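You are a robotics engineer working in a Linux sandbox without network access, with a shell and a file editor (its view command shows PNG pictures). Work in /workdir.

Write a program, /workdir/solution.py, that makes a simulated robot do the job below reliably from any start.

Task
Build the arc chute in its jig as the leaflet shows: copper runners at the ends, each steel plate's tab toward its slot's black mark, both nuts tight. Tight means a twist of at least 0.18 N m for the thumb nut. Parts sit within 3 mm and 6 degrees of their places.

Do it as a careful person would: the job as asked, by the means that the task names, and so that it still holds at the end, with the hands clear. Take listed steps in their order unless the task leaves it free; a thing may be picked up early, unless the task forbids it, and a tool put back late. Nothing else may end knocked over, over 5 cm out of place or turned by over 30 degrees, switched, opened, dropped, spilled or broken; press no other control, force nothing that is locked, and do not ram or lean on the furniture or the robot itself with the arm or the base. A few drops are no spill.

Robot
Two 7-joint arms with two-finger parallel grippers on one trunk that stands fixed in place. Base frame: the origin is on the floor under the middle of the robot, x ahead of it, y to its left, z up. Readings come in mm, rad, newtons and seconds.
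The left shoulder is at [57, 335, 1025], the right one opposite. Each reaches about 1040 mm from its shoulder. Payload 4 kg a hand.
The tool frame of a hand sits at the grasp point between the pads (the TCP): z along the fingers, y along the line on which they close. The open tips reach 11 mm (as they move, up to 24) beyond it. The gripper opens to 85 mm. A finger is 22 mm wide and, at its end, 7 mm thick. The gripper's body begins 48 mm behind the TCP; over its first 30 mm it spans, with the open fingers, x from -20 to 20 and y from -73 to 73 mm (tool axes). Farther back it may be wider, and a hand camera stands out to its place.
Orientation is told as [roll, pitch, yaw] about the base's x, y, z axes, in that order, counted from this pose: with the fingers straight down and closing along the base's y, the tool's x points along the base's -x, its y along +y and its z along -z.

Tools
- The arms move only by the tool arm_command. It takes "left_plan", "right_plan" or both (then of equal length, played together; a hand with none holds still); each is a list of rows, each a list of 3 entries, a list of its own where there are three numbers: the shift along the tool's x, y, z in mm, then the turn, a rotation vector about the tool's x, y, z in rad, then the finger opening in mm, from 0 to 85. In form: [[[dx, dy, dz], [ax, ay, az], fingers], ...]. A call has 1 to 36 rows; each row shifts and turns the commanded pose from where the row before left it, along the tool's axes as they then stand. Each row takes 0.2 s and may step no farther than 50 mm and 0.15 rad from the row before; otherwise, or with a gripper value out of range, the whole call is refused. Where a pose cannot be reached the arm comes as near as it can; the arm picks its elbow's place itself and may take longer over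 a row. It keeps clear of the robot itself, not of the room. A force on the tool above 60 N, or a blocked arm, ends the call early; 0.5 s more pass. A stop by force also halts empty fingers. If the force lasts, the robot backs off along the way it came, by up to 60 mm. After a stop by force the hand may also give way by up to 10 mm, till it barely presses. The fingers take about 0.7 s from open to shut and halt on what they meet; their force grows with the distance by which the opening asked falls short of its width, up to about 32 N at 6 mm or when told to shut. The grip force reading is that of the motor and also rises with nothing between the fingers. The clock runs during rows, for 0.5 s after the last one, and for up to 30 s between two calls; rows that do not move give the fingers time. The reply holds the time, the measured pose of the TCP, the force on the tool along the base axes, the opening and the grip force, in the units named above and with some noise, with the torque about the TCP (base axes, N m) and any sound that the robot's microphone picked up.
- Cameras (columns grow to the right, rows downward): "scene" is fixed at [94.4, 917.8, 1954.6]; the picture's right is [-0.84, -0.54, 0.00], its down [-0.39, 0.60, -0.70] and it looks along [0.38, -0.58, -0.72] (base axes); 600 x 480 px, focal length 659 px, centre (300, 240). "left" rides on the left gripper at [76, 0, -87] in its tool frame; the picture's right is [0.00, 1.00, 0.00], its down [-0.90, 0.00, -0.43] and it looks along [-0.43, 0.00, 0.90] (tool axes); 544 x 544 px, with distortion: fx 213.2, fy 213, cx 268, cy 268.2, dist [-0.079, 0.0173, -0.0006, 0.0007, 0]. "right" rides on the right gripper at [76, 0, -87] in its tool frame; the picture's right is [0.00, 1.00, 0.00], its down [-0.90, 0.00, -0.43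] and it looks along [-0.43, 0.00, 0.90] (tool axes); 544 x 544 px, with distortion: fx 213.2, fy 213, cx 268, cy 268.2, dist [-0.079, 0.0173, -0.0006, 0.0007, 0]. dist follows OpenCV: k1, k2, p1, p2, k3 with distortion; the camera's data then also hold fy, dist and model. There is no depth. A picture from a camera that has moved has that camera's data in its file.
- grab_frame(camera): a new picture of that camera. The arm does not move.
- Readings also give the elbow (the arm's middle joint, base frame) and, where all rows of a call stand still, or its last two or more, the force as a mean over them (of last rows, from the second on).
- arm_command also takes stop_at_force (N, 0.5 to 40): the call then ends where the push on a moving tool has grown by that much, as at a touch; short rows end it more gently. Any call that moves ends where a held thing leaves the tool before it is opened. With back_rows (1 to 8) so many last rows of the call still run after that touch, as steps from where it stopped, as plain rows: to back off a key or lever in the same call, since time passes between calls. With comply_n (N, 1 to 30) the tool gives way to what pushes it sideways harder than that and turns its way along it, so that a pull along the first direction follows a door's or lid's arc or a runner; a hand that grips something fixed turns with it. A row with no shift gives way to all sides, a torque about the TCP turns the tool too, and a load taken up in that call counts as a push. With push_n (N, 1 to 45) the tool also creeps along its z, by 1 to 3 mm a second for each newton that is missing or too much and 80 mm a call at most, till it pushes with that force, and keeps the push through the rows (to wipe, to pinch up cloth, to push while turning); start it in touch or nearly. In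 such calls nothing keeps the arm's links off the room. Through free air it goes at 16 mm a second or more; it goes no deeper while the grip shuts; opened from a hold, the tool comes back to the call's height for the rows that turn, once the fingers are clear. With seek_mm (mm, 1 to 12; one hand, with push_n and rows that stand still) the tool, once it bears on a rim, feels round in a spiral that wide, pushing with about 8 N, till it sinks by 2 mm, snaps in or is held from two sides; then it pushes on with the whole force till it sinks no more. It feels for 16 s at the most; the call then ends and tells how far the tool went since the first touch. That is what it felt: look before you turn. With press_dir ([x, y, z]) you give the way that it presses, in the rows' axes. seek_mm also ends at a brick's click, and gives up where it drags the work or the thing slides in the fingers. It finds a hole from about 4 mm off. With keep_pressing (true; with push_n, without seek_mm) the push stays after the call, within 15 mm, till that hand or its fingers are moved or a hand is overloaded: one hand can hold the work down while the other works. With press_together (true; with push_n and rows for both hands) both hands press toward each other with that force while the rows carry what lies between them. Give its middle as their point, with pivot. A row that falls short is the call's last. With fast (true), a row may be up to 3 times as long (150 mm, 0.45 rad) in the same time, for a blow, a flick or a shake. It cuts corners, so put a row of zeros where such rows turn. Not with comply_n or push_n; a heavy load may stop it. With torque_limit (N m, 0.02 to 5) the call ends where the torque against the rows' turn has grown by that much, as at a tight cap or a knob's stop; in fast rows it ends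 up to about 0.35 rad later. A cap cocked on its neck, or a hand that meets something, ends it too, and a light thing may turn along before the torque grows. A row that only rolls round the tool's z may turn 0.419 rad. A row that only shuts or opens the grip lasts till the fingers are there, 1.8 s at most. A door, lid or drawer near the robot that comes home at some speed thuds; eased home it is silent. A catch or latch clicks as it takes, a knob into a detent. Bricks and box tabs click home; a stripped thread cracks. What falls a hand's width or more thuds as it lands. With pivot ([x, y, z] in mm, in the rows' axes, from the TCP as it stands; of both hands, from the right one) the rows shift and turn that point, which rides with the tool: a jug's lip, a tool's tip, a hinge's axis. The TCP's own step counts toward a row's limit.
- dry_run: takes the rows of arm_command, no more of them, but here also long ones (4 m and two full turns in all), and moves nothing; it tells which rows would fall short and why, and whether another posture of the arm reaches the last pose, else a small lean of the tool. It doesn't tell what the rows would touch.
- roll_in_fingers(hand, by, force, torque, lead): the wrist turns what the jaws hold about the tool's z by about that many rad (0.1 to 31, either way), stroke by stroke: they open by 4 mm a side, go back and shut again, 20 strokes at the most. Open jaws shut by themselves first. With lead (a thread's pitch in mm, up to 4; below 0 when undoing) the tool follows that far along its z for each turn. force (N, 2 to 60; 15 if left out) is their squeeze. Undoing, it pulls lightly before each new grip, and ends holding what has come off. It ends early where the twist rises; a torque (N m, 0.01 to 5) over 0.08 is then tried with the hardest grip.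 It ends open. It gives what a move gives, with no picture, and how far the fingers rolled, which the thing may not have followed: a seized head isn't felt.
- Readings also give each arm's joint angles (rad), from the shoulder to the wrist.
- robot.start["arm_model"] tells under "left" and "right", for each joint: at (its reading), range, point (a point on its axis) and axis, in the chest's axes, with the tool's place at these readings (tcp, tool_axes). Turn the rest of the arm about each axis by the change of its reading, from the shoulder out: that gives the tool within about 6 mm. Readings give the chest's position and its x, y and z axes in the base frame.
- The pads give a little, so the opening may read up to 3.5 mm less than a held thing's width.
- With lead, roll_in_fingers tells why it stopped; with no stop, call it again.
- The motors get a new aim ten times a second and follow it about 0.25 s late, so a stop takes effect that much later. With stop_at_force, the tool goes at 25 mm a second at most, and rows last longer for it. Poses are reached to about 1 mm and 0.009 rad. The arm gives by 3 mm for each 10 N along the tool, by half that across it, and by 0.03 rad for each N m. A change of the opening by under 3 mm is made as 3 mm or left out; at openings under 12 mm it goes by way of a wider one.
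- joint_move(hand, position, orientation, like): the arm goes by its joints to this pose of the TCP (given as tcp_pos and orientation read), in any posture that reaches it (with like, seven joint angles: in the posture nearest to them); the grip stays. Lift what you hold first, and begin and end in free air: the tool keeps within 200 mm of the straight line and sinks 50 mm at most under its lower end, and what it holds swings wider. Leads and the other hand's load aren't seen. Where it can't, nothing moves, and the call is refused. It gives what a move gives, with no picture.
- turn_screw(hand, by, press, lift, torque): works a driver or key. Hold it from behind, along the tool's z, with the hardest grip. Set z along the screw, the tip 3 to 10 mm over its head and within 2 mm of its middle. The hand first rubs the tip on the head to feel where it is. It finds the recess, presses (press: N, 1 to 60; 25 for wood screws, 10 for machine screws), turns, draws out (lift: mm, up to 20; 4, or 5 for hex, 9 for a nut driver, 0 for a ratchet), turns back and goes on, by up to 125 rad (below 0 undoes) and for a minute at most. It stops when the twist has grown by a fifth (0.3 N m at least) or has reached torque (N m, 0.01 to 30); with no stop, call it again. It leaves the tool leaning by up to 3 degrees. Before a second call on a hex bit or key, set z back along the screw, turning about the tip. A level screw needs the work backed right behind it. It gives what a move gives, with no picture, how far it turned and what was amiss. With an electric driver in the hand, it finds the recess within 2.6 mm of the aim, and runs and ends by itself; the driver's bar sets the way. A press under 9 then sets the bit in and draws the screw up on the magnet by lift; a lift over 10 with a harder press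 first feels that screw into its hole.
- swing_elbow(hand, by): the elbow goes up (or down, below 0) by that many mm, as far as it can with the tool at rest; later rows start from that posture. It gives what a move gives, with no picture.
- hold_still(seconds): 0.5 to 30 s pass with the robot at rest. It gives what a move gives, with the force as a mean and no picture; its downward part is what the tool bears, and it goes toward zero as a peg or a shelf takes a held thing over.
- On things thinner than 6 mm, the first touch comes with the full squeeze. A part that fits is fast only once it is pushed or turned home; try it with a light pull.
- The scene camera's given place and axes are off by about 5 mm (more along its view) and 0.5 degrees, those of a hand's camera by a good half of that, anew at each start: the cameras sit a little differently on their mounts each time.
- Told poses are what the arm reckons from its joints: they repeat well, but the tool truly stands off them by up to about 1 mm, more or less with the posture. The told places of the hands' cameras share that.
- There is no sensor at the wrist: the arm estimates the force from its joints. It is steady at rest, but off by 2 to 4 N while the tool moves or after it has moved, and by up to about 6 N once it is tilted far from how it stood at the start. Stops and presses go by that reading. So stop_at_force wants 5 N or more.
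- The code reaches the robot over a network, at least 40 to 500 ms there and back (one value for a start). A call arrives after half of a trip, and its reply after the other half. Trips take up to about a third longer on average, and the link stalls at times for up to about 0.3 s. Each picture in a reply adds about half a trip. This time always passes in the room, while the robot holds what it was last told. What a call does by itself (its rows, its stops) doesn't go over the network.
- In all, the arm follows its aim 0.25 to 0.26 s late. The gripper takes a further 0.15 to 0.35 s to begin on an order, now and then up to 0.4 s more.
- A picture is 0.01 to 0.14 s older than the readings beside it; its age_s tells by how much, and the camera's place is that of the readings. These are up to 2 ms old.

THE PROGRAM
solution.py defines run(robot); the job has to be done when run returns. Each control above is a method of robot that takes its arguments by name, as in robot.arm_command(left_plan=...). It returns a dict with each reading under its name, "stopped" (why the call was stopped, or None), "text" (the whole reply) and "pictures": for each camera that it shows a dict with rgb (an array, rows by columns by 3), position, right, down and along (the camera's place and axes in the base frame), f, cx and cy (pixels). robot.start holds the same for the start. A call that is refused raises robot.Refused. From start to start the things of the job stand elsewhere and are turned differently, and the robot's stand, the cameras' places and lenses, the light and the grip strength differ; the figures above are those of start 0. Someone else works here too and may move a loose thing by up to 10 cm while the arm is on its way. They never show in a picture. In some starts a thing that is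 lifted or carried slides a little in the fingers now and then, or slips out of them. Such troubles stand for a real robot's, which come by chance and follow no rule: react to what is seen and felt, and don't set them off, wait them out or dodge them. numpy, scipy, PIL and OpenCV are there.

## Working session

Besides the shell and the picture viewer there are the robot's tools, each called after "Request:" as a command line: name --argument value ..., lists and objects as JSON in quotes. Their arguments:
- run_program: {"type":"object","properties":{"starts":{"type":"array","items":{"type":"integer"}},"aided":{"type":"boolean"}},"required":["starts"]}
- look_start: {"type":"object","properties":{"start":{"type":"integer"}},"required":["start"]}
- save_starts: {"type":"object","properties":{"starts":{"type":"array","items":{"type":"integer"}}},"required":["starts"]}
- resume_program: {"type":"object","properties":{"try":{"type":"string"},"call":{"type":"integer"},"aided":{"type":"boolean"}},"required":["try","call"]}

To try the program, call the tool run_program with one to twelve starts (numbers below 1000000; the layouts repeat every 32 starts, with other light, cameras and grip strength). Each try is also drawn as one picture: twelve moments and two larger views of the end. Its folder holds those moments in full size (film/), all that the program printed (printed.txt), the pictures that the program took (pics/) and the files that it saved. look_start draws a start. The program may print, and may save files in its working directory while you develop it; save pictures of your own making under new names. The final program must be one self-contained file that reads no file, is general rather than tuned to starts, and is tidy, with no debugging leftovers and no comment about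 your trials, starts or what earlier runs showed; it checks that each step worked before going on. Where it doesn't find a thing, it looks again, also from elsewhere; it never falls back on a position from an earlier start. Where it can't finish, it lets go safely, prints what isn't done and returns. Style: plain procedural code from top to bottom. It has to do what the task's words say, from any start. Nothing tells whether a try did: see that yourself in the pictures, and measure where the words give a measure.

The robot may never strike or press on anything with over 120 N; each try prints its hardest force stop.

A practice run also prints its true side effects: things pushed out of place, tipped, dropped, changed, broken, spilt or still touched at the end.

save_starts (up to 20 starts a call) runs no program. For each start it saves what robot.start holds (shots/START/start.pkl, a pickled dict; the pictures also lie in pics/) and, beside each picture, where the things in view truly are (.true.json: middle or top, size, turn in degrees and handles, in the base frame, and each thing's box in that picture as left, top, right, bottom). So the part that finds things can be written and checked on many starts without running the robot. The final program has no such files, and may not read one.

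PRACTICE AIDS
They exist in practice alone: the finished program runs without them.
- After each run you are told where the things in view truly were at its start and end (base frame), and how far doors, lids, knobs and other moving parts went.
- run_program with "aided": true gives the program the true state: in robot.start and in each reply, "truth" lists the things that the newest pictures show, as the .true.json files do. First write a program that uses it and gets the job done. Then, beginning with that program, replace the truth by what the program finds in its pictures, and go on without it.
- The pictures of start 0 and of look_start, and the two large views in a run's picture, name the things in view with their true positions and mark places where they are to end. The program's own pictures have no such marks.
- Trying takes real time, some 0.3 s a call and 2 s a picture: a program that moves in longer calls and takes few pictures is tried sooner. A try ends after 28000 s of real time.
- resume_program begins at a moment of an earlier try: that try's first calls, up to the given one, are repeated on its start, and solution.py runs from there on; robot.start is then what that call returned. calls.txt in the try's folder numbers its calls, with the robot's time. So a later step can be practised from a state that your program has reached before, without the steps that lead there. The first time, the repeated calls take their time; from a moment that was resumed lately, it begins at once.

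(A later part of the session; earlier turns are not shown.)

View /workdir/v/a.png

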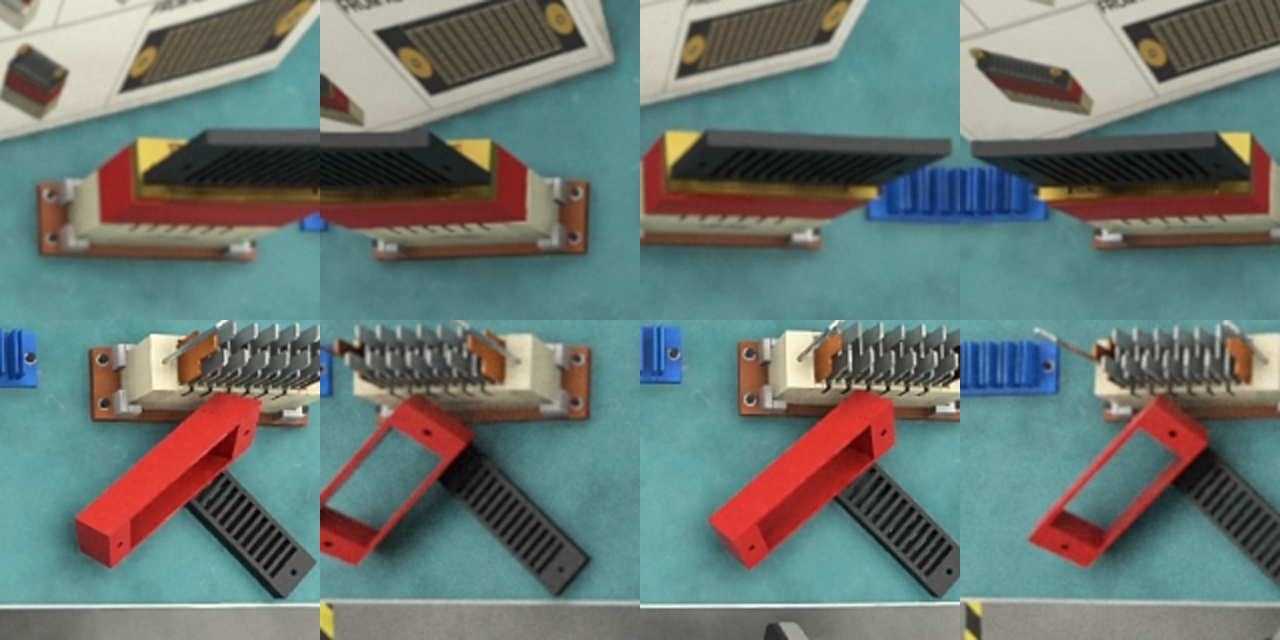

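```bash
cd /workdir; ls; wc -l src/*.py; cat build.sh
```

```text
build.sh
cam.py
cases.py
data.py
dev.py
dig.sh
e1.py
ed.py
flips.py
freplay.py
g.py
jm.py
kin.py
lib0.py
lib1.py
loc.py
mk.sh
mkx.py
ortho.py
pics
pk.py
plans.py
rep.py
replay.py
runs
sheet.py
shots
solution.py
src
src_v1
src_v2
src_v3
src_v4
src_v5
src_v6
src_v7
src_v8
src_v9
start0
state.py
t1.py
t10.py
t11.py
t12.py
t13.py
t14.py
t15.py
t16.py
t17.py
t18.py
t19.py
t2.py
t3.py
t4.py
t5.py
t6.py
t7.py
t8.py
t9.py
tests
truth.pkl
v
  106 src/a_base.py
  142 src/b_see.py
  179 src/c_find.py
  292 src/d_move.py
   90 src/e_plates.py
  341 src/f_stack.py
  135 src/g_lost.py
  227 src/h_recover.py
   78 src/y_run.py
   50 src/z_dev.py
 1640 total
#!/bin/bash
cd /workdir
if [ "$1" = final ]; then cat src/[a-y]_*.py | grep -v "#dev" | sed -e :a -e "/^\n*$/{\$d;N;ba" -e "}" > solution.py; else cat src/[a-z]_*.py > solution.py; fi
python3 -c "import solution"; wc -l solution.py
```

```bash
cd /workdir; cat src/f_stack.py
```

```text
# ---------------------------------------------------------------- hood, filter and grille

SEAT = {"hood": 53.0, "filter": 92.0, "grille": 100.0}  # heights of the seated parts' undersides
NUT_SEAT = 112.0


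def clasp(kind, part, azimuth, lean):
    """The tool pose that holds a level part across its width, the pads ending above its underside."""
    tip, angle = tip_reach(SIZE[kind][1]), np.radians(lean)
    height = {"hood": 21, "filter": 1, "grille": 1}.get(kind, 2) + tip * np.cos(angle) + 11 * np.sin(angle)
    return pose(*part[:3, 3], azimuth) @ leaning((6 - tip) * np.sin(angle), 0, height, 0, lean)


def over_studs(hand, kind, along):
    """Where this hand holds a part before it lowers it; along is the part's place along the housing."""
    spot = housing[hand] @ pose(0, along, CARRY - BENCH, -90 * SIDE[hand])
    if kind != "nut":
        return spot
    return pose(*spot[:3, 3], np.degrees(np.arctan2(spot[1, 3] - 335 * SIDE[hand], spot[0, 3] - 57)))


def plan_grip(kind, part, along):
    """The best way to grip a part, and whether it can go from there straight to its place; None if there is none."""
    if kind == "nut":
        ways = itertools.product(SIDE, range(-180, 180, 10), range(20, 56, 5), [0], [0])
    else:
        offsets = (0, 25, -25, 50, -50, 75, -75) if kind in SEAT else [0]
        ways = itertools.product(SIDE, (0, 180), range(20, 56, 5), (0, 10, -10, 20, -20), offsets)
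    best, least, boxes = None, np.inf, obstacles(part)
    for hand, turn, lean, skew, offset in ways:
        hold = clasp(kind, part @ pose(offset), heading(part) + turn + skew, lean)
        target = over_studs(hand, kind, along)
        direct = skew == offset == 0 and lean < 50 and reachable(hand, clasp(kind, target, heading(target), lean))
        cost = 0.3 * (abs(lean - 34) + abs(offset)) + abs(skew) + 30 * (not direct) + norm(stretch(hand, hold)) / 100
        if cost > least or not reachable(hand, hold) or not reachable(hand, raised(hold, CARRY - BENCH)):
            continue
        span = SIZE[kind][1] / np.cos(np.radians(skew)) + 22 * np.tan(np.radians(abs(skew)))
        for margin in (11, 7, 4):
            width = min(span + 2 * margin, 85)
            room = min(clearance(placed(raised(hold, up), hand_points(width)), boxes) for up in (0, 20, 50, 100))
            total = cost + 0.3 * (11 - margin) + 5 * max(7 - room, 0)
            if room > 0 and total < least:
                least, best = total, (hand, pose(offset, yaw=turn), skew, lean, width, direct)
    LOG("plan", kind, part, least, best)  #dev
    return best


def carry_part(robot, hand, kind, held, place):
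    """Takes the held part to above a place on the bench, no higher than the things on the way demand."""
    body, boxes = np.vstack([hand_points(SIZE[kind][1]), placed(held, hull(kind))]), obstacles()
    for height in (30, 65, 100, CARRY - BENCH):
        target = raised(place, height) @ inv(held)
        way = route(hand, target, target[2, 3], 650)
        passed = [between(*leg, share) for leg in zip(way, way[1:]) for share in (0.25, 0.5, 0.75, 1)]
        if all(clearance(placed(frame, body), boxes) > 4 for frame in passed):
            break
    LOG("carry", kind, height)  #dev
    travel(robot, hand, target, target[2, 3], 650)


def set_down(robot, hand, kind, held, place):
    """Carries the held part to a place on the bench and opens the fingers a little."""
    carry_part(robot, hand, kind, held, place)
    reach_for(robot, hand, raised(place, 25) @ inv(held))
    move(robot, hand, raised(place, -2) @ inv(held), step=3, stop_at_force=8)
    check_hold()
    grip(robot, hand, SIZE[kind][1] + 8)


def lay_down(robot, hand, kind, held, along, avoid=None):
    """Lays the held part on the bare bench, away from a place to avoid, where it can be gripped well."""
    length, width, _ = SIZE[kind]
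    footprint = [(x, y, 0) for x in np.linspace(-length, length, 9) / 2 for y in (-width / 2, 0, width / 2)]
    places = [pose(x, y, BENCH, yaw * SIDE[hand])
              for x in range(540, 800, 20) for y in range(-560, 561, 20) for yaw in (-90, -60, -30, 0)]
    marks = np.array([placed(place, footprint) for place in places])
    free = bare_bench(marks).min(axis=1) > 20
    if avoid is not None:
        free &= norm(marks[..., :2] - avoid[:2], axis=2).min(axis=1) > 110
    for place in sorted(itertools.compress(places, free), key=lambda place: abs(place[1, 3] - housing[hand][1, 3])):
        hold = place @ inv(held)
        if reachable(hand, raised(hold, CARRY - BENCH)) and clearance(placed(hold, hand_points(85)), obstacles()) > 8:
            plan = plan_grip(kind, place, along)
            if plan and plan[-1]:
                set_down(robot, hand, kind, held, place)
                reach_for(robot, hand, raised(aim[hand], 60))
                return
    put_down(robot, hand)


def tip_over(robot, hand, kind, width):
    """Lets go of a part that stands on its long edge, and pushes it over toward the barer side."""
    grip(robot, hand, width)
    hold = raised(aim[hand], 0.65 * SIZE[kind][1])
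    ends = [hold @ pose(0, side * (width / 2 + 0.6 * SIZE[kind][2] + 10)) for side in (1, -1)]
    end = max(ends, key=lambda frame: bare_bench(frame[:3, 3]))
    move(robot, hand, hold, end, step=4, stop_at_force=10)


def grasp(robot, kind, rough, along, exact):
    """Grips a part and lifts it a little; if exact, only where a close look bears out its rough pose.

    Returns the hand, the part's pose in it, and whether it is held fit for its place; None if it failed.
    """
    plan, aloft = plan_grip(kind, rough, along), rough[2, 3] > BENCH
    if plan is None:
        if not aloft:
            rake(robot, placed(rough, hull(kind)), rough)
        return None
    hand, handle, skew, lean, width, direct = plan
    hold = clasp(kind, rough @ handle, heading(rough @ handle) + skew, lean)
    park(robot, OTHER[hand])
    travel(robot, hand, raised(hold, 115), width=85, rest=1)
    part = refine(look(robot, hand), edges_of(kind), rough)
    if part is None:
        if exact or aloft:
            return None
        part, direct = rough, False
    hold = part @ inv(rough) @ hold
    reach_for(robot, hand, raised(hold, 45), width=width, step=20)
    direct &= move(robot, hand, hold, step=5, stop_at_force=10)
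    seize(robot, hand)
    thickness = reading[hand + "_width"] + 1
    if abs(thickness - SIZE[kind][1]) > 3.5:
        if kind in SEAT and abs(thickness - SIZE[kind][2]) < 3.5 and not aloft:
            tip_over(robot, hand, kind, width)
        grip(robot, hand, width)
        return None
    # The pads turn the part square with them; its x axis is counted the way that the fingers lean.
    part = part @ handle @ pose(yaw=skew) @ pose(-handle[0, 3] * handle[0, 0])
    gripped = refine(look(robot, hand), edges_of(kind), part)
    LOG("gripped", gripped is not None and inv(part) @ gripped)  #dev
    direct &= gripped is not None and norm(gripped[:3, 3] - part[:3, 3]) < 2.5
    held, things[kind] = inv(tool(hand)) @ part, [frame for frame in things.get(kind, []) if frame is not rough]
    reach_for(robot, hand, raised(aim[hand], CARRY - part[2, 3] if aloft else 30), step=10)
    return hand, held, direct and not aloft


def on_top(kind, along):
    """Where the survey shows this kind of part on what is built so far, apart from the nut on the other stud."""
    other = placed(housing["left"], (0, -along, 0))
    found = find(surveyed, kind, 2, SEAT.get(kind, NUT_SEAT))
    return [frame for frame in found if kind != "nut" or norm(frame[:2, 3] - other[:2]) > 15]


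def take(robot, kind, along):
    """Picks up a part, first moving it if it lies awkwardly. Returns the hand and the part's pose in it."""
    for attempt in range(10):
        survey(robot, LOOSE, max(attempt - 1, 0))
        for rough in sorted(things[kind], key=lambda frame: -along * frame[1, 3]) or on_top(kind, along):
            if kind == "nut" and rough[2, 3] == BENCH and right_nut(robot, rough, along):
                break
            grasped = grasp(robot, kind, rough, along, attempt < 3)
            if grasped:
                hand, held, direct = grasped
                if direct:
                    return hand, held
                lay_down(robot, hand, kind, held, along)
                break
    raise Unfinished(f"the {kind} could not be found or picked up")


def thread(robot, hand, kind, held, along):
    """Feeds the held part on to the studs. Returns its pose in the hand."""
    spot = over_studs(hand, kind, along)
    give = (1, 1, 1.6, 0.01, 0.01, 0.01) if kind == "nut" else (0.3, 0.6, 3, 0.3, 2, 0.3)
    carry_part(robot, hand, kind, held, pose(-45 - SIZE[kind][1], 0, BENCH - CARRY) @ spot)
    travel(robot, hand, spot @ inv(held), (spot @ inv(held))[2, 3], rest=1)
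    for miss in (0, 1.5, -1.5, 1.5j, -1.5j):
        held = measure_held(look(robot, hand), hand, held, edges_of(kind), give)
        above = spot @ pose(miss.real, miss.imag)
        above = above @ pose(*_F.get("miss", (0, 0)))  #dev
        reach_for(robot, hand, raised(above, -4) @ inv(held), raised(above, -9) @ inv(held), step=4)
        move(robot, hand, raised(above, -26) @ inv(held), step=1.5, stop_at_force=6)
        check_hold()
        LOG("entered", kind, miss, tool(hand) @ held)  #dev
        if (tool(hand) @ held)[2, 3] > BENCH + STUD_TIP - 5:
            move(robot, hand, rest=3, push_n=10, seek_mm=4, press_dir=(-tool(hand)[2, :3]).tolist())
            check_hold()
            LOG("NOTE sought", kind, tool(hand) @ held, (reading["stopped"] or "")[28:70])  #dev
        if (tool(hand) @ held)[2, 3] < BENCH + STUD_TIP - 5:
            return held
        reach_for(robot, hand, spot @ inv(held), step=10, rest=1)
    put_down(robot, hand)
    raise Lost(hand)


def bring(robot, kind, along):
    """Fetches a part and lets it go on the studs. Returns the hand, or None if the part slipped on the way there."""
    try:
        hand, held = take(robot, kind, along)
        held = thread(robot, hand, kind, held, along)
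        if kind in SEAT:
            drop = (tool(hand) @ held)[2, 3] - BENCH - SEAT[kind]
            move(robot, hand, raised(aim[hand], 0.5 - drop), step=4, stop_at_force=12)
            LOG("down", kind, tool(hand) @ held)  #dev
    except Lost as lost:
        hand = lost.args[0]
        LOG("LOST", kind, tool(hand))  #dev
    arrived = norm(tool(hand)[:2, 3] - over_studs(hand, kind, along)[:2, 3]) < 40
    grip(robot, hand, SIZE[kind][1] + 14)
    reach_for(robot, hand, raised(aim[hand], 50), step=20, rest=1)
    return hand if arrived else None


def stack(robot, kind):
    """Sets the hood, the filter or the grille on the studs and presses it home."""
    _, width, height = SIZE[kind]
    for _ in range(6):
        hand = bring(robot, kind, 0)
        if hand is None:
            continue
        seat = housing[hand] @ pose(z=SEAT[kind], yaw=90)
        top = placed(seat, (0, 0, height))
        proud = press(robot, hand, top, -90 * SIDE[hand], 35, width - 8, STUD_TIP + 6 - SEAT[kind])
        survey(robot, ())
        if -4.5 < proud < 3 and all(norm(part[:2, 3] - seat[:2, 3]) < 10 for part in on_top(kind, 0)):
            stacked.append((seat, SIZE[kind]))
            return
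    raise Unfinished(f"the {kind} could not be seated")


# ---------------------------------------------------------------- thumb nuts

def nut_outline(view, rough):
    """A nut's pose, from the brass that shows round a place, and whether it stands on its rim, the hole along x."""
    x, y = np.mgrid[-32:33, -32:33]
    cells = placed(rough, np.dstack([x, y, np.full(x.shape, 15)]))
    shade = kinds(colour_at(view, cells))["nut"]
    brass = cells[shade > (0.9 if np.sum(shade > 0.9) > 330 else 0)][:, :2]
    if len(brass) < 200:
        return None, False
    spreads, axes = np.linalg.eigh(np.cov(brass.T))
    LOG("outline", len(brass), spreads)  #dev
    return pose(*brass.mean(axis=0), BENCH, heading(axes)), spreads[1] > 1.5 * spreads[0]


def tipping(hand, on_rim):
    """Tool poses, counted from a nut's place, that grip it, swing it over by a quarter turn and set it down again."""
    before, after, shift = (13.5, 8, -3) if on_rim else (8, 13.5, 4.5)
    swing = [(before, 52), *((20, lean) for lean in np.linspace(52, -38, 10)), (after - 1, -38)]
    tips = pose(shift, 0, 2.5 - tip_reach(27))
    return [leaning(0, 0, height, -90 * SIDE[hand], lean) @ tips for height, lean in swing]


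def right_nut(robot, rough, along):
    """Looks and feels whether a nut lies on its rim or upside down, and if so turns it over. Tells whether it did."""
    plan = plan_grip("nut", rough, along)
    if plan is None:
        return False
    hand, azimuth, lean = plan[0], heading(rough @ plan[1]), plan[3]
    park(robot, OTHER[hand])
    travel(robot, hand, raised(clasp("nut", rough, azimuth, lean), 115), width=85, rest=1)
    nut, on_rim = nut_outline(look(robot, hand), rough)
    if nut is None:
        return False
    # Half-open tips meet an upright nut's top, but pass the boss of one that lies upside down.
    if not on_rim and press(robot, hand, placed(nut, (0, 0, SIZE["nut"][2])), azimuth, lean, 20) > -2.7:
        return False
    LOG("NOTE right", nut, on_rim)  #dev
    kind = "nut on rim" if on_rim else "nut"
    things["nut"] = [frame for frame in things["nut"] if frame is not rough]
    grasped = grasp(robot, kind, nut, along, False)
    if not grasped:
        return True
    hand, held, _ = grasped
    spot = turning_spot(hand, tipping(hand, True) + tipping(hand, False))
    set_down(robot, hand, kind, held, spot @ pose(yaw=-90 * SIDE[hand]))
    for quarter in ([True] if on_rim else [False, True]):
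        first, *swing, last = (spot @ hold for hold in tipping(hand, quarter))
        reach_for(robot, hand, raised(aim[hand], 3), *(swing[::-1] if aim[hand][2, 0] < 0 else []), first, step=5)
        seize(robot, hand)
        reach_for(robot, hand, *swing, step=5)
        move(robot, hand, last, step=1.5, stop_at_force=8)
        check_hold()
        grip(robot, hand, 34)
    reach_for(robot, hand, raised(aim[hand], 50), step=15)
    return True


def start_nut(robot, along):
    """Sets a nut on the stud at this place along the housing."""
    for _ in range(6):
        hand = bring(robot, "nut", along)
        if hand:
            nut = housing[hand] @ pose(0, along, NUT_SEAT + 5)
            if refine(look(robot, hand), edges_of("nut"), nut, (8, 4, 2)) is not None:
                return
    raise Unfinished("a nut could not be set on its stud")


def stroke(robot, hand, nut, lean, limit):
    """Grips the nut and turns it by a third of a turn, or until the twist reaches the limit. Returns the angle."""
    turns = heading(nut) + np.linspace(60, -60, 17)
    holds = [clasp("nut", nut, turn, lean) for turn in turns]
    back = [hold for hold, turn in zip(holds[1:], turns[1:]) if turn > heading(tool(hand))]
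    # The stroke is begun with open fingers, so that the joints' friction is not taken for twist.
    move(robot, hand, *back[::-1], clasp("nut", nut, turns[0] + 5, lean), holds[0], width=38, step=6)
    grip(robot, hand, 0)
    if reading[hand + "_width"] < 23:
        raise Lost(hand)
    move(robot, hand, *holds[1:], torque_limit=limit)
    LOG("stroke", turns[0] - heading(tool(hand)), limit, nut[2, 3], reading[hand + "_width"])  #dev
    return turns[0] - heading(tool(hand))


def tighten(robot, hand):
    """Runs the nut on this hand's side down to the grille and beyond, and tells whether it then withstands a twist."""
    seat = raised(over_studs(hand, "nut", STUD * SIDE[hand]), BENCH + NUT_SEAT - CARRY)
    turns = heading(seat) + np.linspace(60, -60, 5)
    lean = next(lean for lean in range(20, 60, 3)
                if all(reachable(hand, clasp("nut", raised(seat, 30), turn, lean)) for turn in turns))
    height = 6.0  # the thread's pitch is 1 mm
    for _ in range(6):
        last, firm = height < 1.5, 0
        travel(robot, hand, clasp("nut", raised(seat, 40), turns[0], lean), width=38)
        while firm < 3 and height > -0.7 * last:
            turned = stroke(robot, hand, raised(seat, max(height, 0) + 1), lean, 0.45)
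            height, firm = height - turned / 360, (firm + 1) * (turned < 50)
        tight = last and stroke(robot, hand, raised(seat, 1), lean, 0.22) < 100
        grip(robot, hand, 38)
        reach_for(robot, hand, raised(aim[hand], 45), step=20)
        if tight:
            return True
        height = max(press(robot, hand, placed(seat, (0, 0, SIZE["nut"][2])), heading(seat), 30, 1), 0)
    return False


def fasten(robot, hand):
    """Tightens the nut on this hand's side, setting it on again if it has come off. Tells whether it is tight."""
    for _ in range(3):
        park(robot, OTHER[hand])
        park(robot, hand, *LOOKOUTS[0])
        try:
            return tighten(robot, hand)
        except Lost:
            grip(robot, hand, 38)
            start_nut(robot, STUD * SIDE[hand])
    return False
```

```bash
cd /workdir; cat src/a_base.py src/d_move.py
```

```text
"""Builds the arc chute in its jig: runners, plates, hood, filter, grille and thumb nuts.

Lengths are in mm and angles in degrees unless a name says otherwise. A pose is a 4 x 4 matrix.
"""
import functools
import itertools

import cv2
import numpy as np
from numpy.linalg import inv, norm
from scipy.ndimage import distance_transform_edt, map_coordinates
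from scipy.optimize import least_squares
from scipy.spatial.transform import Rotation

SIDE = {"left": 1, "right": -1}
OTHER = {"left": "right", "right": "left"}

BENCH = 740.0
# Heights over the bench.
HOUSING_TOP, SLOT_FLOOR, STUD_TIP, RACK_FLOOR = 53.0, 12.0, 127.0, 5.0
# Places along the housing and along a rack, from their middles.
STUD = 83.0
SLOTS = np.arange(-65.0, 66, 10)
RACK_SLOTS = np.arange(-66.0, 67, 22)
# Extents in a thing's own frame, whose origin is the middle of its underside.
SIZE = {"hood": (192, 56, 39), "filter": (192, 52, 8), "grille": (192, 56, 12), "nut": (27, 27, 16),
        "nut on rim": (16, 27, 27), "jig": (84, 260, 53), "rack": (59, 184, 83), "leaflet": (193, 420, 265)}
LOOSE = ("hood", "filter", "grille", "nut", "leaflet")
CARRY = BENCH + STUD_TIP + 14  # nothing that travels comes lower than this
REACH = 718.0                  # from the shoulder to the wrist

POSTURE = [0.1, 0.4, 0, 1.4, 0, 0.9, 0]  # joint angles with the elbow up and room to turn either way
LOOKOUTS = ((510, 270), (620, 420), (640, 180), (470, 420))  # from where the left hand looks over the bench

reading = {}   # the robot's latest readings
aim = {}       # hand: its commanded pose
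opening = {}   # hand: its commanded opening
holding = {}   # hand: whether it has shut on a part
mount = {}     # hand: its camera's pose in the tool frame
gains = {}     # hand: its camera's white balance
housing = {}   # hand: the housing's pose as that arm reckons it
things = {}    # kind: the poses of the things of that kind that lie on the bench
plates = []    # the plates that stand in a rack or in the housing, each as (pose, 1), a runner as (pose, 0)
stacked = []   # the parts that are seated on the studs, each as its pose and its extents
pinched = []   # where the fingers have gone for a fallen plate
surveyed = []  # the latest views over the whole bench


class Unfinished(Exception):
    """A step of the job could not be done."""


class Lost(Exception):
    """The hand that is named no longer holds its part."""

    def __str__(self):
        return f"a part left the {self.args[0]} hand"


# ---------------------------------------------------------------- poses

def pose(x=0.0, y=0.0, z=0.0, yaw=0.0, pitch=0.0, roll=0.0):
    result = np.eye(4)
    result[:3, :3] = Rotation.from_euler("ZYX", [yaw, pitch, roll], degrees=True).as_matrix()
    result[:3, 3] = x, y, z
    return result


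def placed(frame, points):
    return np.asarray(points, float) @ frame[:3, :3].T + frame[:3, 3]


def heading(frame):
    return np.degrees(np.arctan2(frame[1, 0], frame[0, 0]))


def wrapped(angle, period=360):
    return (angle + period / 2) % period - period / 2


def leaning(x, y, z, azimuth, lean):
    """A tool pose with the camera toward azimuth and the fingers leaning that way."""
    return pose(x, y, z, azimuth, -lean, 180)


def raised(frame, height):
    return pose(z=height) @ frame


def between(start, end, share):
    turn = Rotation.from_matrix(start[:3, :3].T @ end[:3, :3]).as_rotvec()
    result = start + share * (end - start)
    result[:3, :3] = start[:3, :3] @ Rotation.from_rotvec(share * turn).as_matrix()
    return result


def tool(hand):
    roll, pitch, yaw = np.degrees(reading[hand + "_orientation"])
    return pose(*reading[hand + "_tcp_pos"], yaw, pitch, roll) @ pose(pitch=180)


def tip_reach(width):
    """How far the finger tips stand beyond the TCP at this opening."""
    return 24 - 13 * (57.15 - np.sqrt(57.15 ** 2 - (width / 2 - 4.9) ** 2)) / 14.1


# ---------------------------------------------------------------- moving

def move(robot, hand, *targets, width=None, step=35.0, rest=0, **guard):
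    """Sets the fingers, then takes the hand through these poses. Tells whether it got there without a stop."""
    still = [[0, 0, 0], [0, 0, 0]]
    rows, last = [still] * (width is not None), aim[hand]
    if width is not None:
        opening[hand], holding[hand] = width, False
    for target in targets:
        start = last
        turn = Rotation.from_matrix(start[:3, :3].T @ target[:3, :3]).magnitude()
        count = int(max(norm(target[:3, 3] - start[:3, 3]) / step, turn / 0.14)) + 1
        for k in range(1, count + 1):
            change = inv(last) @ between(start, target, k / count)
            rows.append([change[:3, 3].tolist(), Rotation.from_matrix(change[:3, :3]).as_rotvec().tolist()])
            last = last @ change
    rows = [[*row, float(opening[hand])] for row in rows + [still] * rest]
    for first in range(0, len(rows), 36):
        reading.update(robot.arm_command(**{hand + "_plan": rows[first:first + 36]}, **guard))
        if reading["stopped"]:
            break
    # The rows are relative, so the tally of the commanded pose is drawn toward the measured one.
    aim[hand] = between(last, tool(hand), 1.0 if reading["stopped"] or "push_n" in guard else 0.6)
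    return not reading["stopped"]


def grip(robot, hand, width):
    move(robot, hand, width=width)


def seize(robot, hand, width=0):
    grip(robot, hand, width)
    holding[hand] = True


def check_hold():
    stop = reading["stopped"] or ""
    for hand in SIDE:
        empty = reading[hand + "_width"] < opening[hand] + 0.9 or "left the tool" in stop and f"{hand} hand" in stop
        if holding[hand] and empty:
            raise Lost(hand)


def reach_for(robot, hand, *targets, **options):
    """A move through free air, with the part still in the fingers if there is one. Returns how far it fell short."""
    for way in (targets, targets[-1:]):
        free = move(robot, hand, *way, **options)
        check_hold()
        if not free:
            raise Unfinished(f"the {hand} arm was stopped on its way: {reading['stopped']}")
        short = norm(tool(hand)[:3, 3] - targets[-1][:3, 3])
        if short < 1.5:
            break
    return short


def stretch(hand, target):
    """The way from the shoulder to the wrist for this pose of the tool."""
    return placed(target, (0, 0, -310)) - reading["chest position"] - np.array([57, 335 * SIDE[hand], 0])


def attitude(hand, target):
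    """Azimuth and lean of a tool pose, the azimuth counted the way round that this wrist can turn."""
    middle = -45 * SIDE[hand]
    return np.array([middle + wrapped(heading(target) - middle), np.degrees(np.arcsin(target[2, 0]))])


def reachable(hand, target):
    arm = stretch(hand, target)
    twist = attitude(hand, target)[0] - np.degrees(np.arctan2(arm[1], arm[0]))
    return 300 < norm(arm) < REACH and abs(twist) < 155


def drawn_in(hand, target):
    """This pose, shifted level toward the shoulder as far as the reach demands."""
    arm = stretch(hand, target)
    spare = min(np.sqrt(REACH ** 2 - arm[2] ** 2) / norm(arm[:2]) - 1, 0)
    return pose(*spare * arm[:2]) @ target


def lookout(hand, x, y):
    return leaning(x, y * SIDE[hand], BENCH + 340, 0, 25)


def unwind(robot, hand, x, y):
    """Takes an arm by its joints to a lookout and into its best posture, from which it drifts as it works."""
    target = lookout(hand, x, y)
    move(robot, hand, drawn_in(hand, raised(aim[hand], max(target[2, 3] - aim[hand][2, 3], 0))))
    for lean in (55, 45, 65, 25):
        try:
            reading.update(robot.joint_move(hand=hand, position=target[:3, 3].tolist(),
                                            orientation=[0, np.radians(25), np.pi], like=POSTURE))
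            aim[hand] = tool(hand)
            return
        except robot.Refused:
            # A wrist that has turned over comes back most easily when it is straight and the hand is empty.
            LOG("NOTE refused", reading[hand + "_joint angles"])  #dev
            if holding[hand]:
                put_down(robot, hand)
                raise Lost(hand) from None
            reach_for(robot, hand, *route(hand, leaning(600, 270 * SIDE[hand], target[2, 3], 0, lean), CARRY, 740))
            reading.update(robot.swing_elbow(hand=hand, by=300))
    raise Unfinished(f"the {hand} arm could not be brought back to its best posture")


def route(hand, target, height, lane):
    """Poses that lead up to this height, across no farther out than the lane, and down to the target."""
    start, end = (raised(frame, max(height - frame[2, 3], 0)) for frame in (aim[hand], target))
    ends = [np.r_[min(frame[0, 3], lane), frame[1:3, 3], attitude(hand, frame)] for frame in (start, end)]
    count = int(max(abs(ends[1] - ends[0]) / [140, 140, 140, 30, 30])) + 1
    across = [drawn_in(hand, leaning(*values)) for values in np.linspace(*ends, count + 1)]
    far = norm(target[:2, 3] - start[:2, 3]) > 30 or count > 1
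    return [start, *(across if far else []), end, target]


def travel(robot, hand, target, height=CARRY + 25, lane=740.0, **options):
    """Follows the route to a target; an arm that falls short goes again from its best posture."""
    for _ in range(2):
        if reach_for(robot, hand, *route(hand, target, height, lane), **options) < 8:
            return
        LOG("NOTE short", target, reading[hand + "_joint angles"], [v for k, v in reading.items() if "reach" in k][-1:])  #dev
        unwind(robot, hand, *LOOKOUTS[0])
        height = max(height, CARRY + 100)
    raise Unfinished(f"the {hand} arm could not reach a place")


def park(robot, hand, x=470, y=450):
    """Takes the empty hand up and out of the way."""
    travel(robot, hand, lookout(hand, x, y), width=85)
    if np.abs(np.array(reading[hand + "_joint angles"]) - POSTURE).max() > 0.8:
        unwind(robot, hand, x, y)


def survey(robot, wanted, attempt=0):
    """Looks over the bench with both hands, on each attempt from elsewhere, and notes where these things lie."""
    for hand in SIDE:
        park(robot, hand, *LOOKOUTS[attempt % len(LOOKOUTS)])
    surveyed[:] = [look(robot, hand) for hand in SIDE]
    for kind in wanted:
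        things[kind] = find(surveyed, kind, 2 if kind in ("rack", "nut") else 1)


def touching(spot, azimuth, lean, width):
    """The tool pose that sets the lowest edge of the finger tips on a spot."""
    return leaning(*spot, azimuth, lean) @ pose(11 * np.sign(lean), 0, -tip_reach(width))


def press(robot, hand, spot, azimuth, lean, width, above=22):
    """Presses down on a spot with the finger tips. Returns how far over the spot they met something."""
    touch = touching(spot, azimuth, lean, width)
    travel(robot, hand, raised(touch, above), touch[2, 3] + 35, width=width)
    for force in (8, 12, 20):
        move(robot, hand, raised(touch, -7), step=3, stop_at_force=force)
        height = tool(hand)[2, 3] - touch[2, 3]
        LOG("pressed", spot, True, height)  #dev
        if height < 2.5:
            break
    reach_for(robot, hand, raised(touch, above + 23))
    return height


# ---------------------------------------------------------------- keeping clear

@functools.cache
def hand_points(width):
    """Points on the outside of a hand, in the tool frame: fingers, knuckles, body and camera."""
    tip, half = tip_reach(width), width / 2
    blocks = [((-11, 11), (half, half + 7), (tip - 5, tip)), ((-11, 11), (half, half + 13.5), (tip - 32, tip - 6)),
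              ((-14, 14), (half, half + 22), (tip - 44, tip - 36)), ((-14, 14), (half, half + 31), (-48, tip - 45)),
              ((-20, 20), (0, max(half + 31, 62)), (-85, -52)), ((-58, 42), (0, 40), (-125, -85)),
              ((-42, 42), (0, 42), (-240, -125)), ((63, 100), (0, 25), (-165, -85))]
    faces = []
    for spans in blocks:
        step = 6 if spans[2][1] > -80 else 14
        axes = [np.linspace(low, high, int((high - low) / step) + 2) for low, high in spans]
        grid = np.stack(np.meshgrid(*axes, indexing="ij"), axis=-1)
        faces += [grid[0], grid[-1], grid[:, -1], grid[:, :, -1]]
    points = np.unique(np.vstack([face.reshape(-1, 3) for face in faces]), axis=0)
    return np.vstack([points, points * [1, -1, 1]])


def hull(kind):
    """Points on the outside of a part, in its own frame."""
    return np.array(list(itertools.product(np.linspace(-0.5, 0.5, 17), (-0.5, 0, 0.5), (0, 1)))) * SIZE[kind]


def boxes_of(kind, frame):
    """Boxes that hold a thing, each as the pose of its underside's middle and its extents."""
    length, width, height = SIZE[kind]
    if kind == "leaflet":
        return [(frame, (length, width, 10)),
                (frame @ pose(-length / 2 - 6, pitch=27) @ pose(20), (40, width + 12, height + 50))]
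    if kind == "rack":
        return [(frame, (length, width, RACK_FLOOR + 1)), (frame, (52, 146, 24))]
    if kind == "jig":
        return [(frame, (56, 192, HOUSING_TOP)), *((frame @ pose(0, y), (6, 6, STUD_TIP)) for y in (STUD, -STUD)),
                *((frame @ pose(0, y), (76, 32, 25)) for y in (92, -92)), (frame, (length, width, SLOT_FLOOR))]
    return [(frame, SIZE[kind])]


def obstacles(ignoring=None):
    """Boxes round all that is known to stand on the bench, each as the pose of its middle and its half extents."""
    boxes = [box for kind in things for frame in things[kind] if frame is not ignoring for box in boxes_of(kind, frame)]
    boxes += stacked
    for plate, tab in plates:
        boxes += [(plate, (44, 2, 62)), (plate @ pose(13 * tab), (14, 2, 78))]
    return [(frame @ pose(z=size[2] / 2), np.array(size) / 2) for frame, size in boxes]


def clearance(points, boxes):
    """The least distance from these points to the boxes, up to 15; negative inside one."""
    least, low, high = 15.0, points.min(axis=0), points.max(axis=0)
    for frame, half in boxes:
        span = abs(frame[:3, :3]) @ half + max(least, 0)
        if np.all((low < frame[:3, 3] + span) & (high > frame[:3, 3] - span)):
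            beyond = abs((points[points[:, 2] < frame[2, 3] + span[2]] - frame[:3, 3]) @ frame[:3, :3]) - half
            least = np.min(norm(np.maximum(beyond, 0), axis=1) + np.minimum(beyond.max(axis=1), 0), initial=least)
    return least


def bare_bench(points):
    """How much bare bench the survey shows round each of these places."""
    room = distance_transform_edt(from_above(surveyed, 0)["bench"]) * CELL
    cells = ((points[..., :2] - GRID[0, 0]) / CELL).reshape(-1, 2).T
    return map_coordinates(room, cells, order=0).reshape(points.shape[:-1])


def barest_place(hand):
    """The place near the hand with the most bare bench round it."""
    places = np.array([(x, y * SIDE[hand], BENCH) for x in range(550, 670, 10) for y in range(-80, 560, 10)])
    return places[np.argmax(np.minimum(bare_bench(places), 100) - 0.03 * norm(places - aim[hand][:3, 3], axis=1))]


def turning_spot(hand, holds):
    """A bare place beside the jig where the hand has room for these poses, which are counted from that place."""
    side, boxes = SIDE[hand], obstacles()
    wish = placed(housing[hand], (-110, 190 * side, 0))
    places = np.array([(x, y, BENCH) for x in range(520, 680, 10) for y in range(-600, 601, 10)])
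    swept = np.vstack([placed(hold, hand_points(6)) for hold in holds])
    for place in sorted(places[bare_bench(places) > 34], key=lambda place: norm(place - wish)):
        if (side * place[1] > side * wish[1] - 150
                and all(reachable(hand, pose(*place) @ raised(hold, 60)) for hold in holds)
                and clearance(swept + place, boxes) > 12):
            return pose(*place)
    raise Unfinished("there is no free place on the bench for turning a part")


def put_down(robot, hand):
    """Lowers whatever the hand holds on to the bare bench and lets go of it."""
    azimuth, lean = attitude(hand, aim[hand])
    spot = leaning(*barest_place(hand), azimuth, lean) @ pose(z=-13)
    reach_for(robot, hand, *route(hand, raised(spot, 100), CARRY + 90, 740))
    move(robot, hand, raised(spot, 8), step=4, stop_at_force=8)
    grip(robot, hand, min(reading[hand + "_width"] + 20, 85))
    reach_for(robot, hand, raised(aim[hand], 70), step=15)


def rake(robot, body, ignoring=None):
    """Pushes a thing that the fingers cannot get round toward the bare bench. Tells whether there was a way.

    body holds points on the thing's outside.
    """
    middle, sides, yaw = cv2.minAreaRect(np.float32(body[:, :2]))
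    own = [(pose(*middle, BENCH, yaw), np.array([*np.array(sides) / 2, body[:, 2].max() - BENCH]))]
    body = np.maximum(body, [-np.inf, -np.inf, BENCH + 3])
    boxes, shares, fingers = obstacles(ignoring), np.linspace(0, 1, 9), hand_points(10)
    pushes = [(placed(pose(*middle, BENCH, yaw + 90 * side), (sides[side % 2] / 2, 0, 0)),
               placed(pose(yaw=yaw + 90 * side + slant), (-length, 0, 0)))
              for side in range(4) for slant in (0, 18, -18, 35, -35) for length in (60, 100)]
    ends = np.array([body + shift for _, shift in pushes])
    merit = np.minimum(bare_bench(ends), 30).mean(axis=1) - 0.1 * abs(ends[..., 0].mean(axis=1) - 610)
    for edge, shift in (pushes[k] for k in np.argsort(-merit)):
        room = min(clearance(body + share * shift, boxes) for share in shares)
        if room < min(clearance(body, boxes), 3) - 2 or not 550 < middle[0] + shift[0] < max(middle[0], 720):
            continue
        for lean, gap, azimuth, hand in itertools.product((20, 30, 40), (18, 30), range(-180, 180, 30), SIDE):
            start = touching(edge - gap * shift / norm(shift), azimuth, lean, 10)
            end = touching(edge + shift, azimuth, lean, 10)
            sweep = [between(start, end, share) for share in shares]
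            way = [raised(start, 100), raised(start, 45), *sweep, raised(end, 60)]
            if (all(reachable(hand, frame) and clearance(placed(frame, fingers), boxes) > 3 for frame in way)
                    and clearance(placed(start, fingers), own) > 4):
                LOG("NOTE rake", edge, shift, hand, azimuth, lean, gap)  #dev
                park(robot, OTHER[hand])
                travel(robot, hand, way[1], width=10)
                move(robot, hand, raised(start, -4), step=3, stop_at_force=8)
                move(robot, hand, end @ inv(start) @ aim[hand], step=4, push_n=5, press_dir=(-start[2, :3]).tolist())
                reach_for(robot, hand, pose(*-0.1 * shift) @ way[-1], step=15)
                return True
    return False
```

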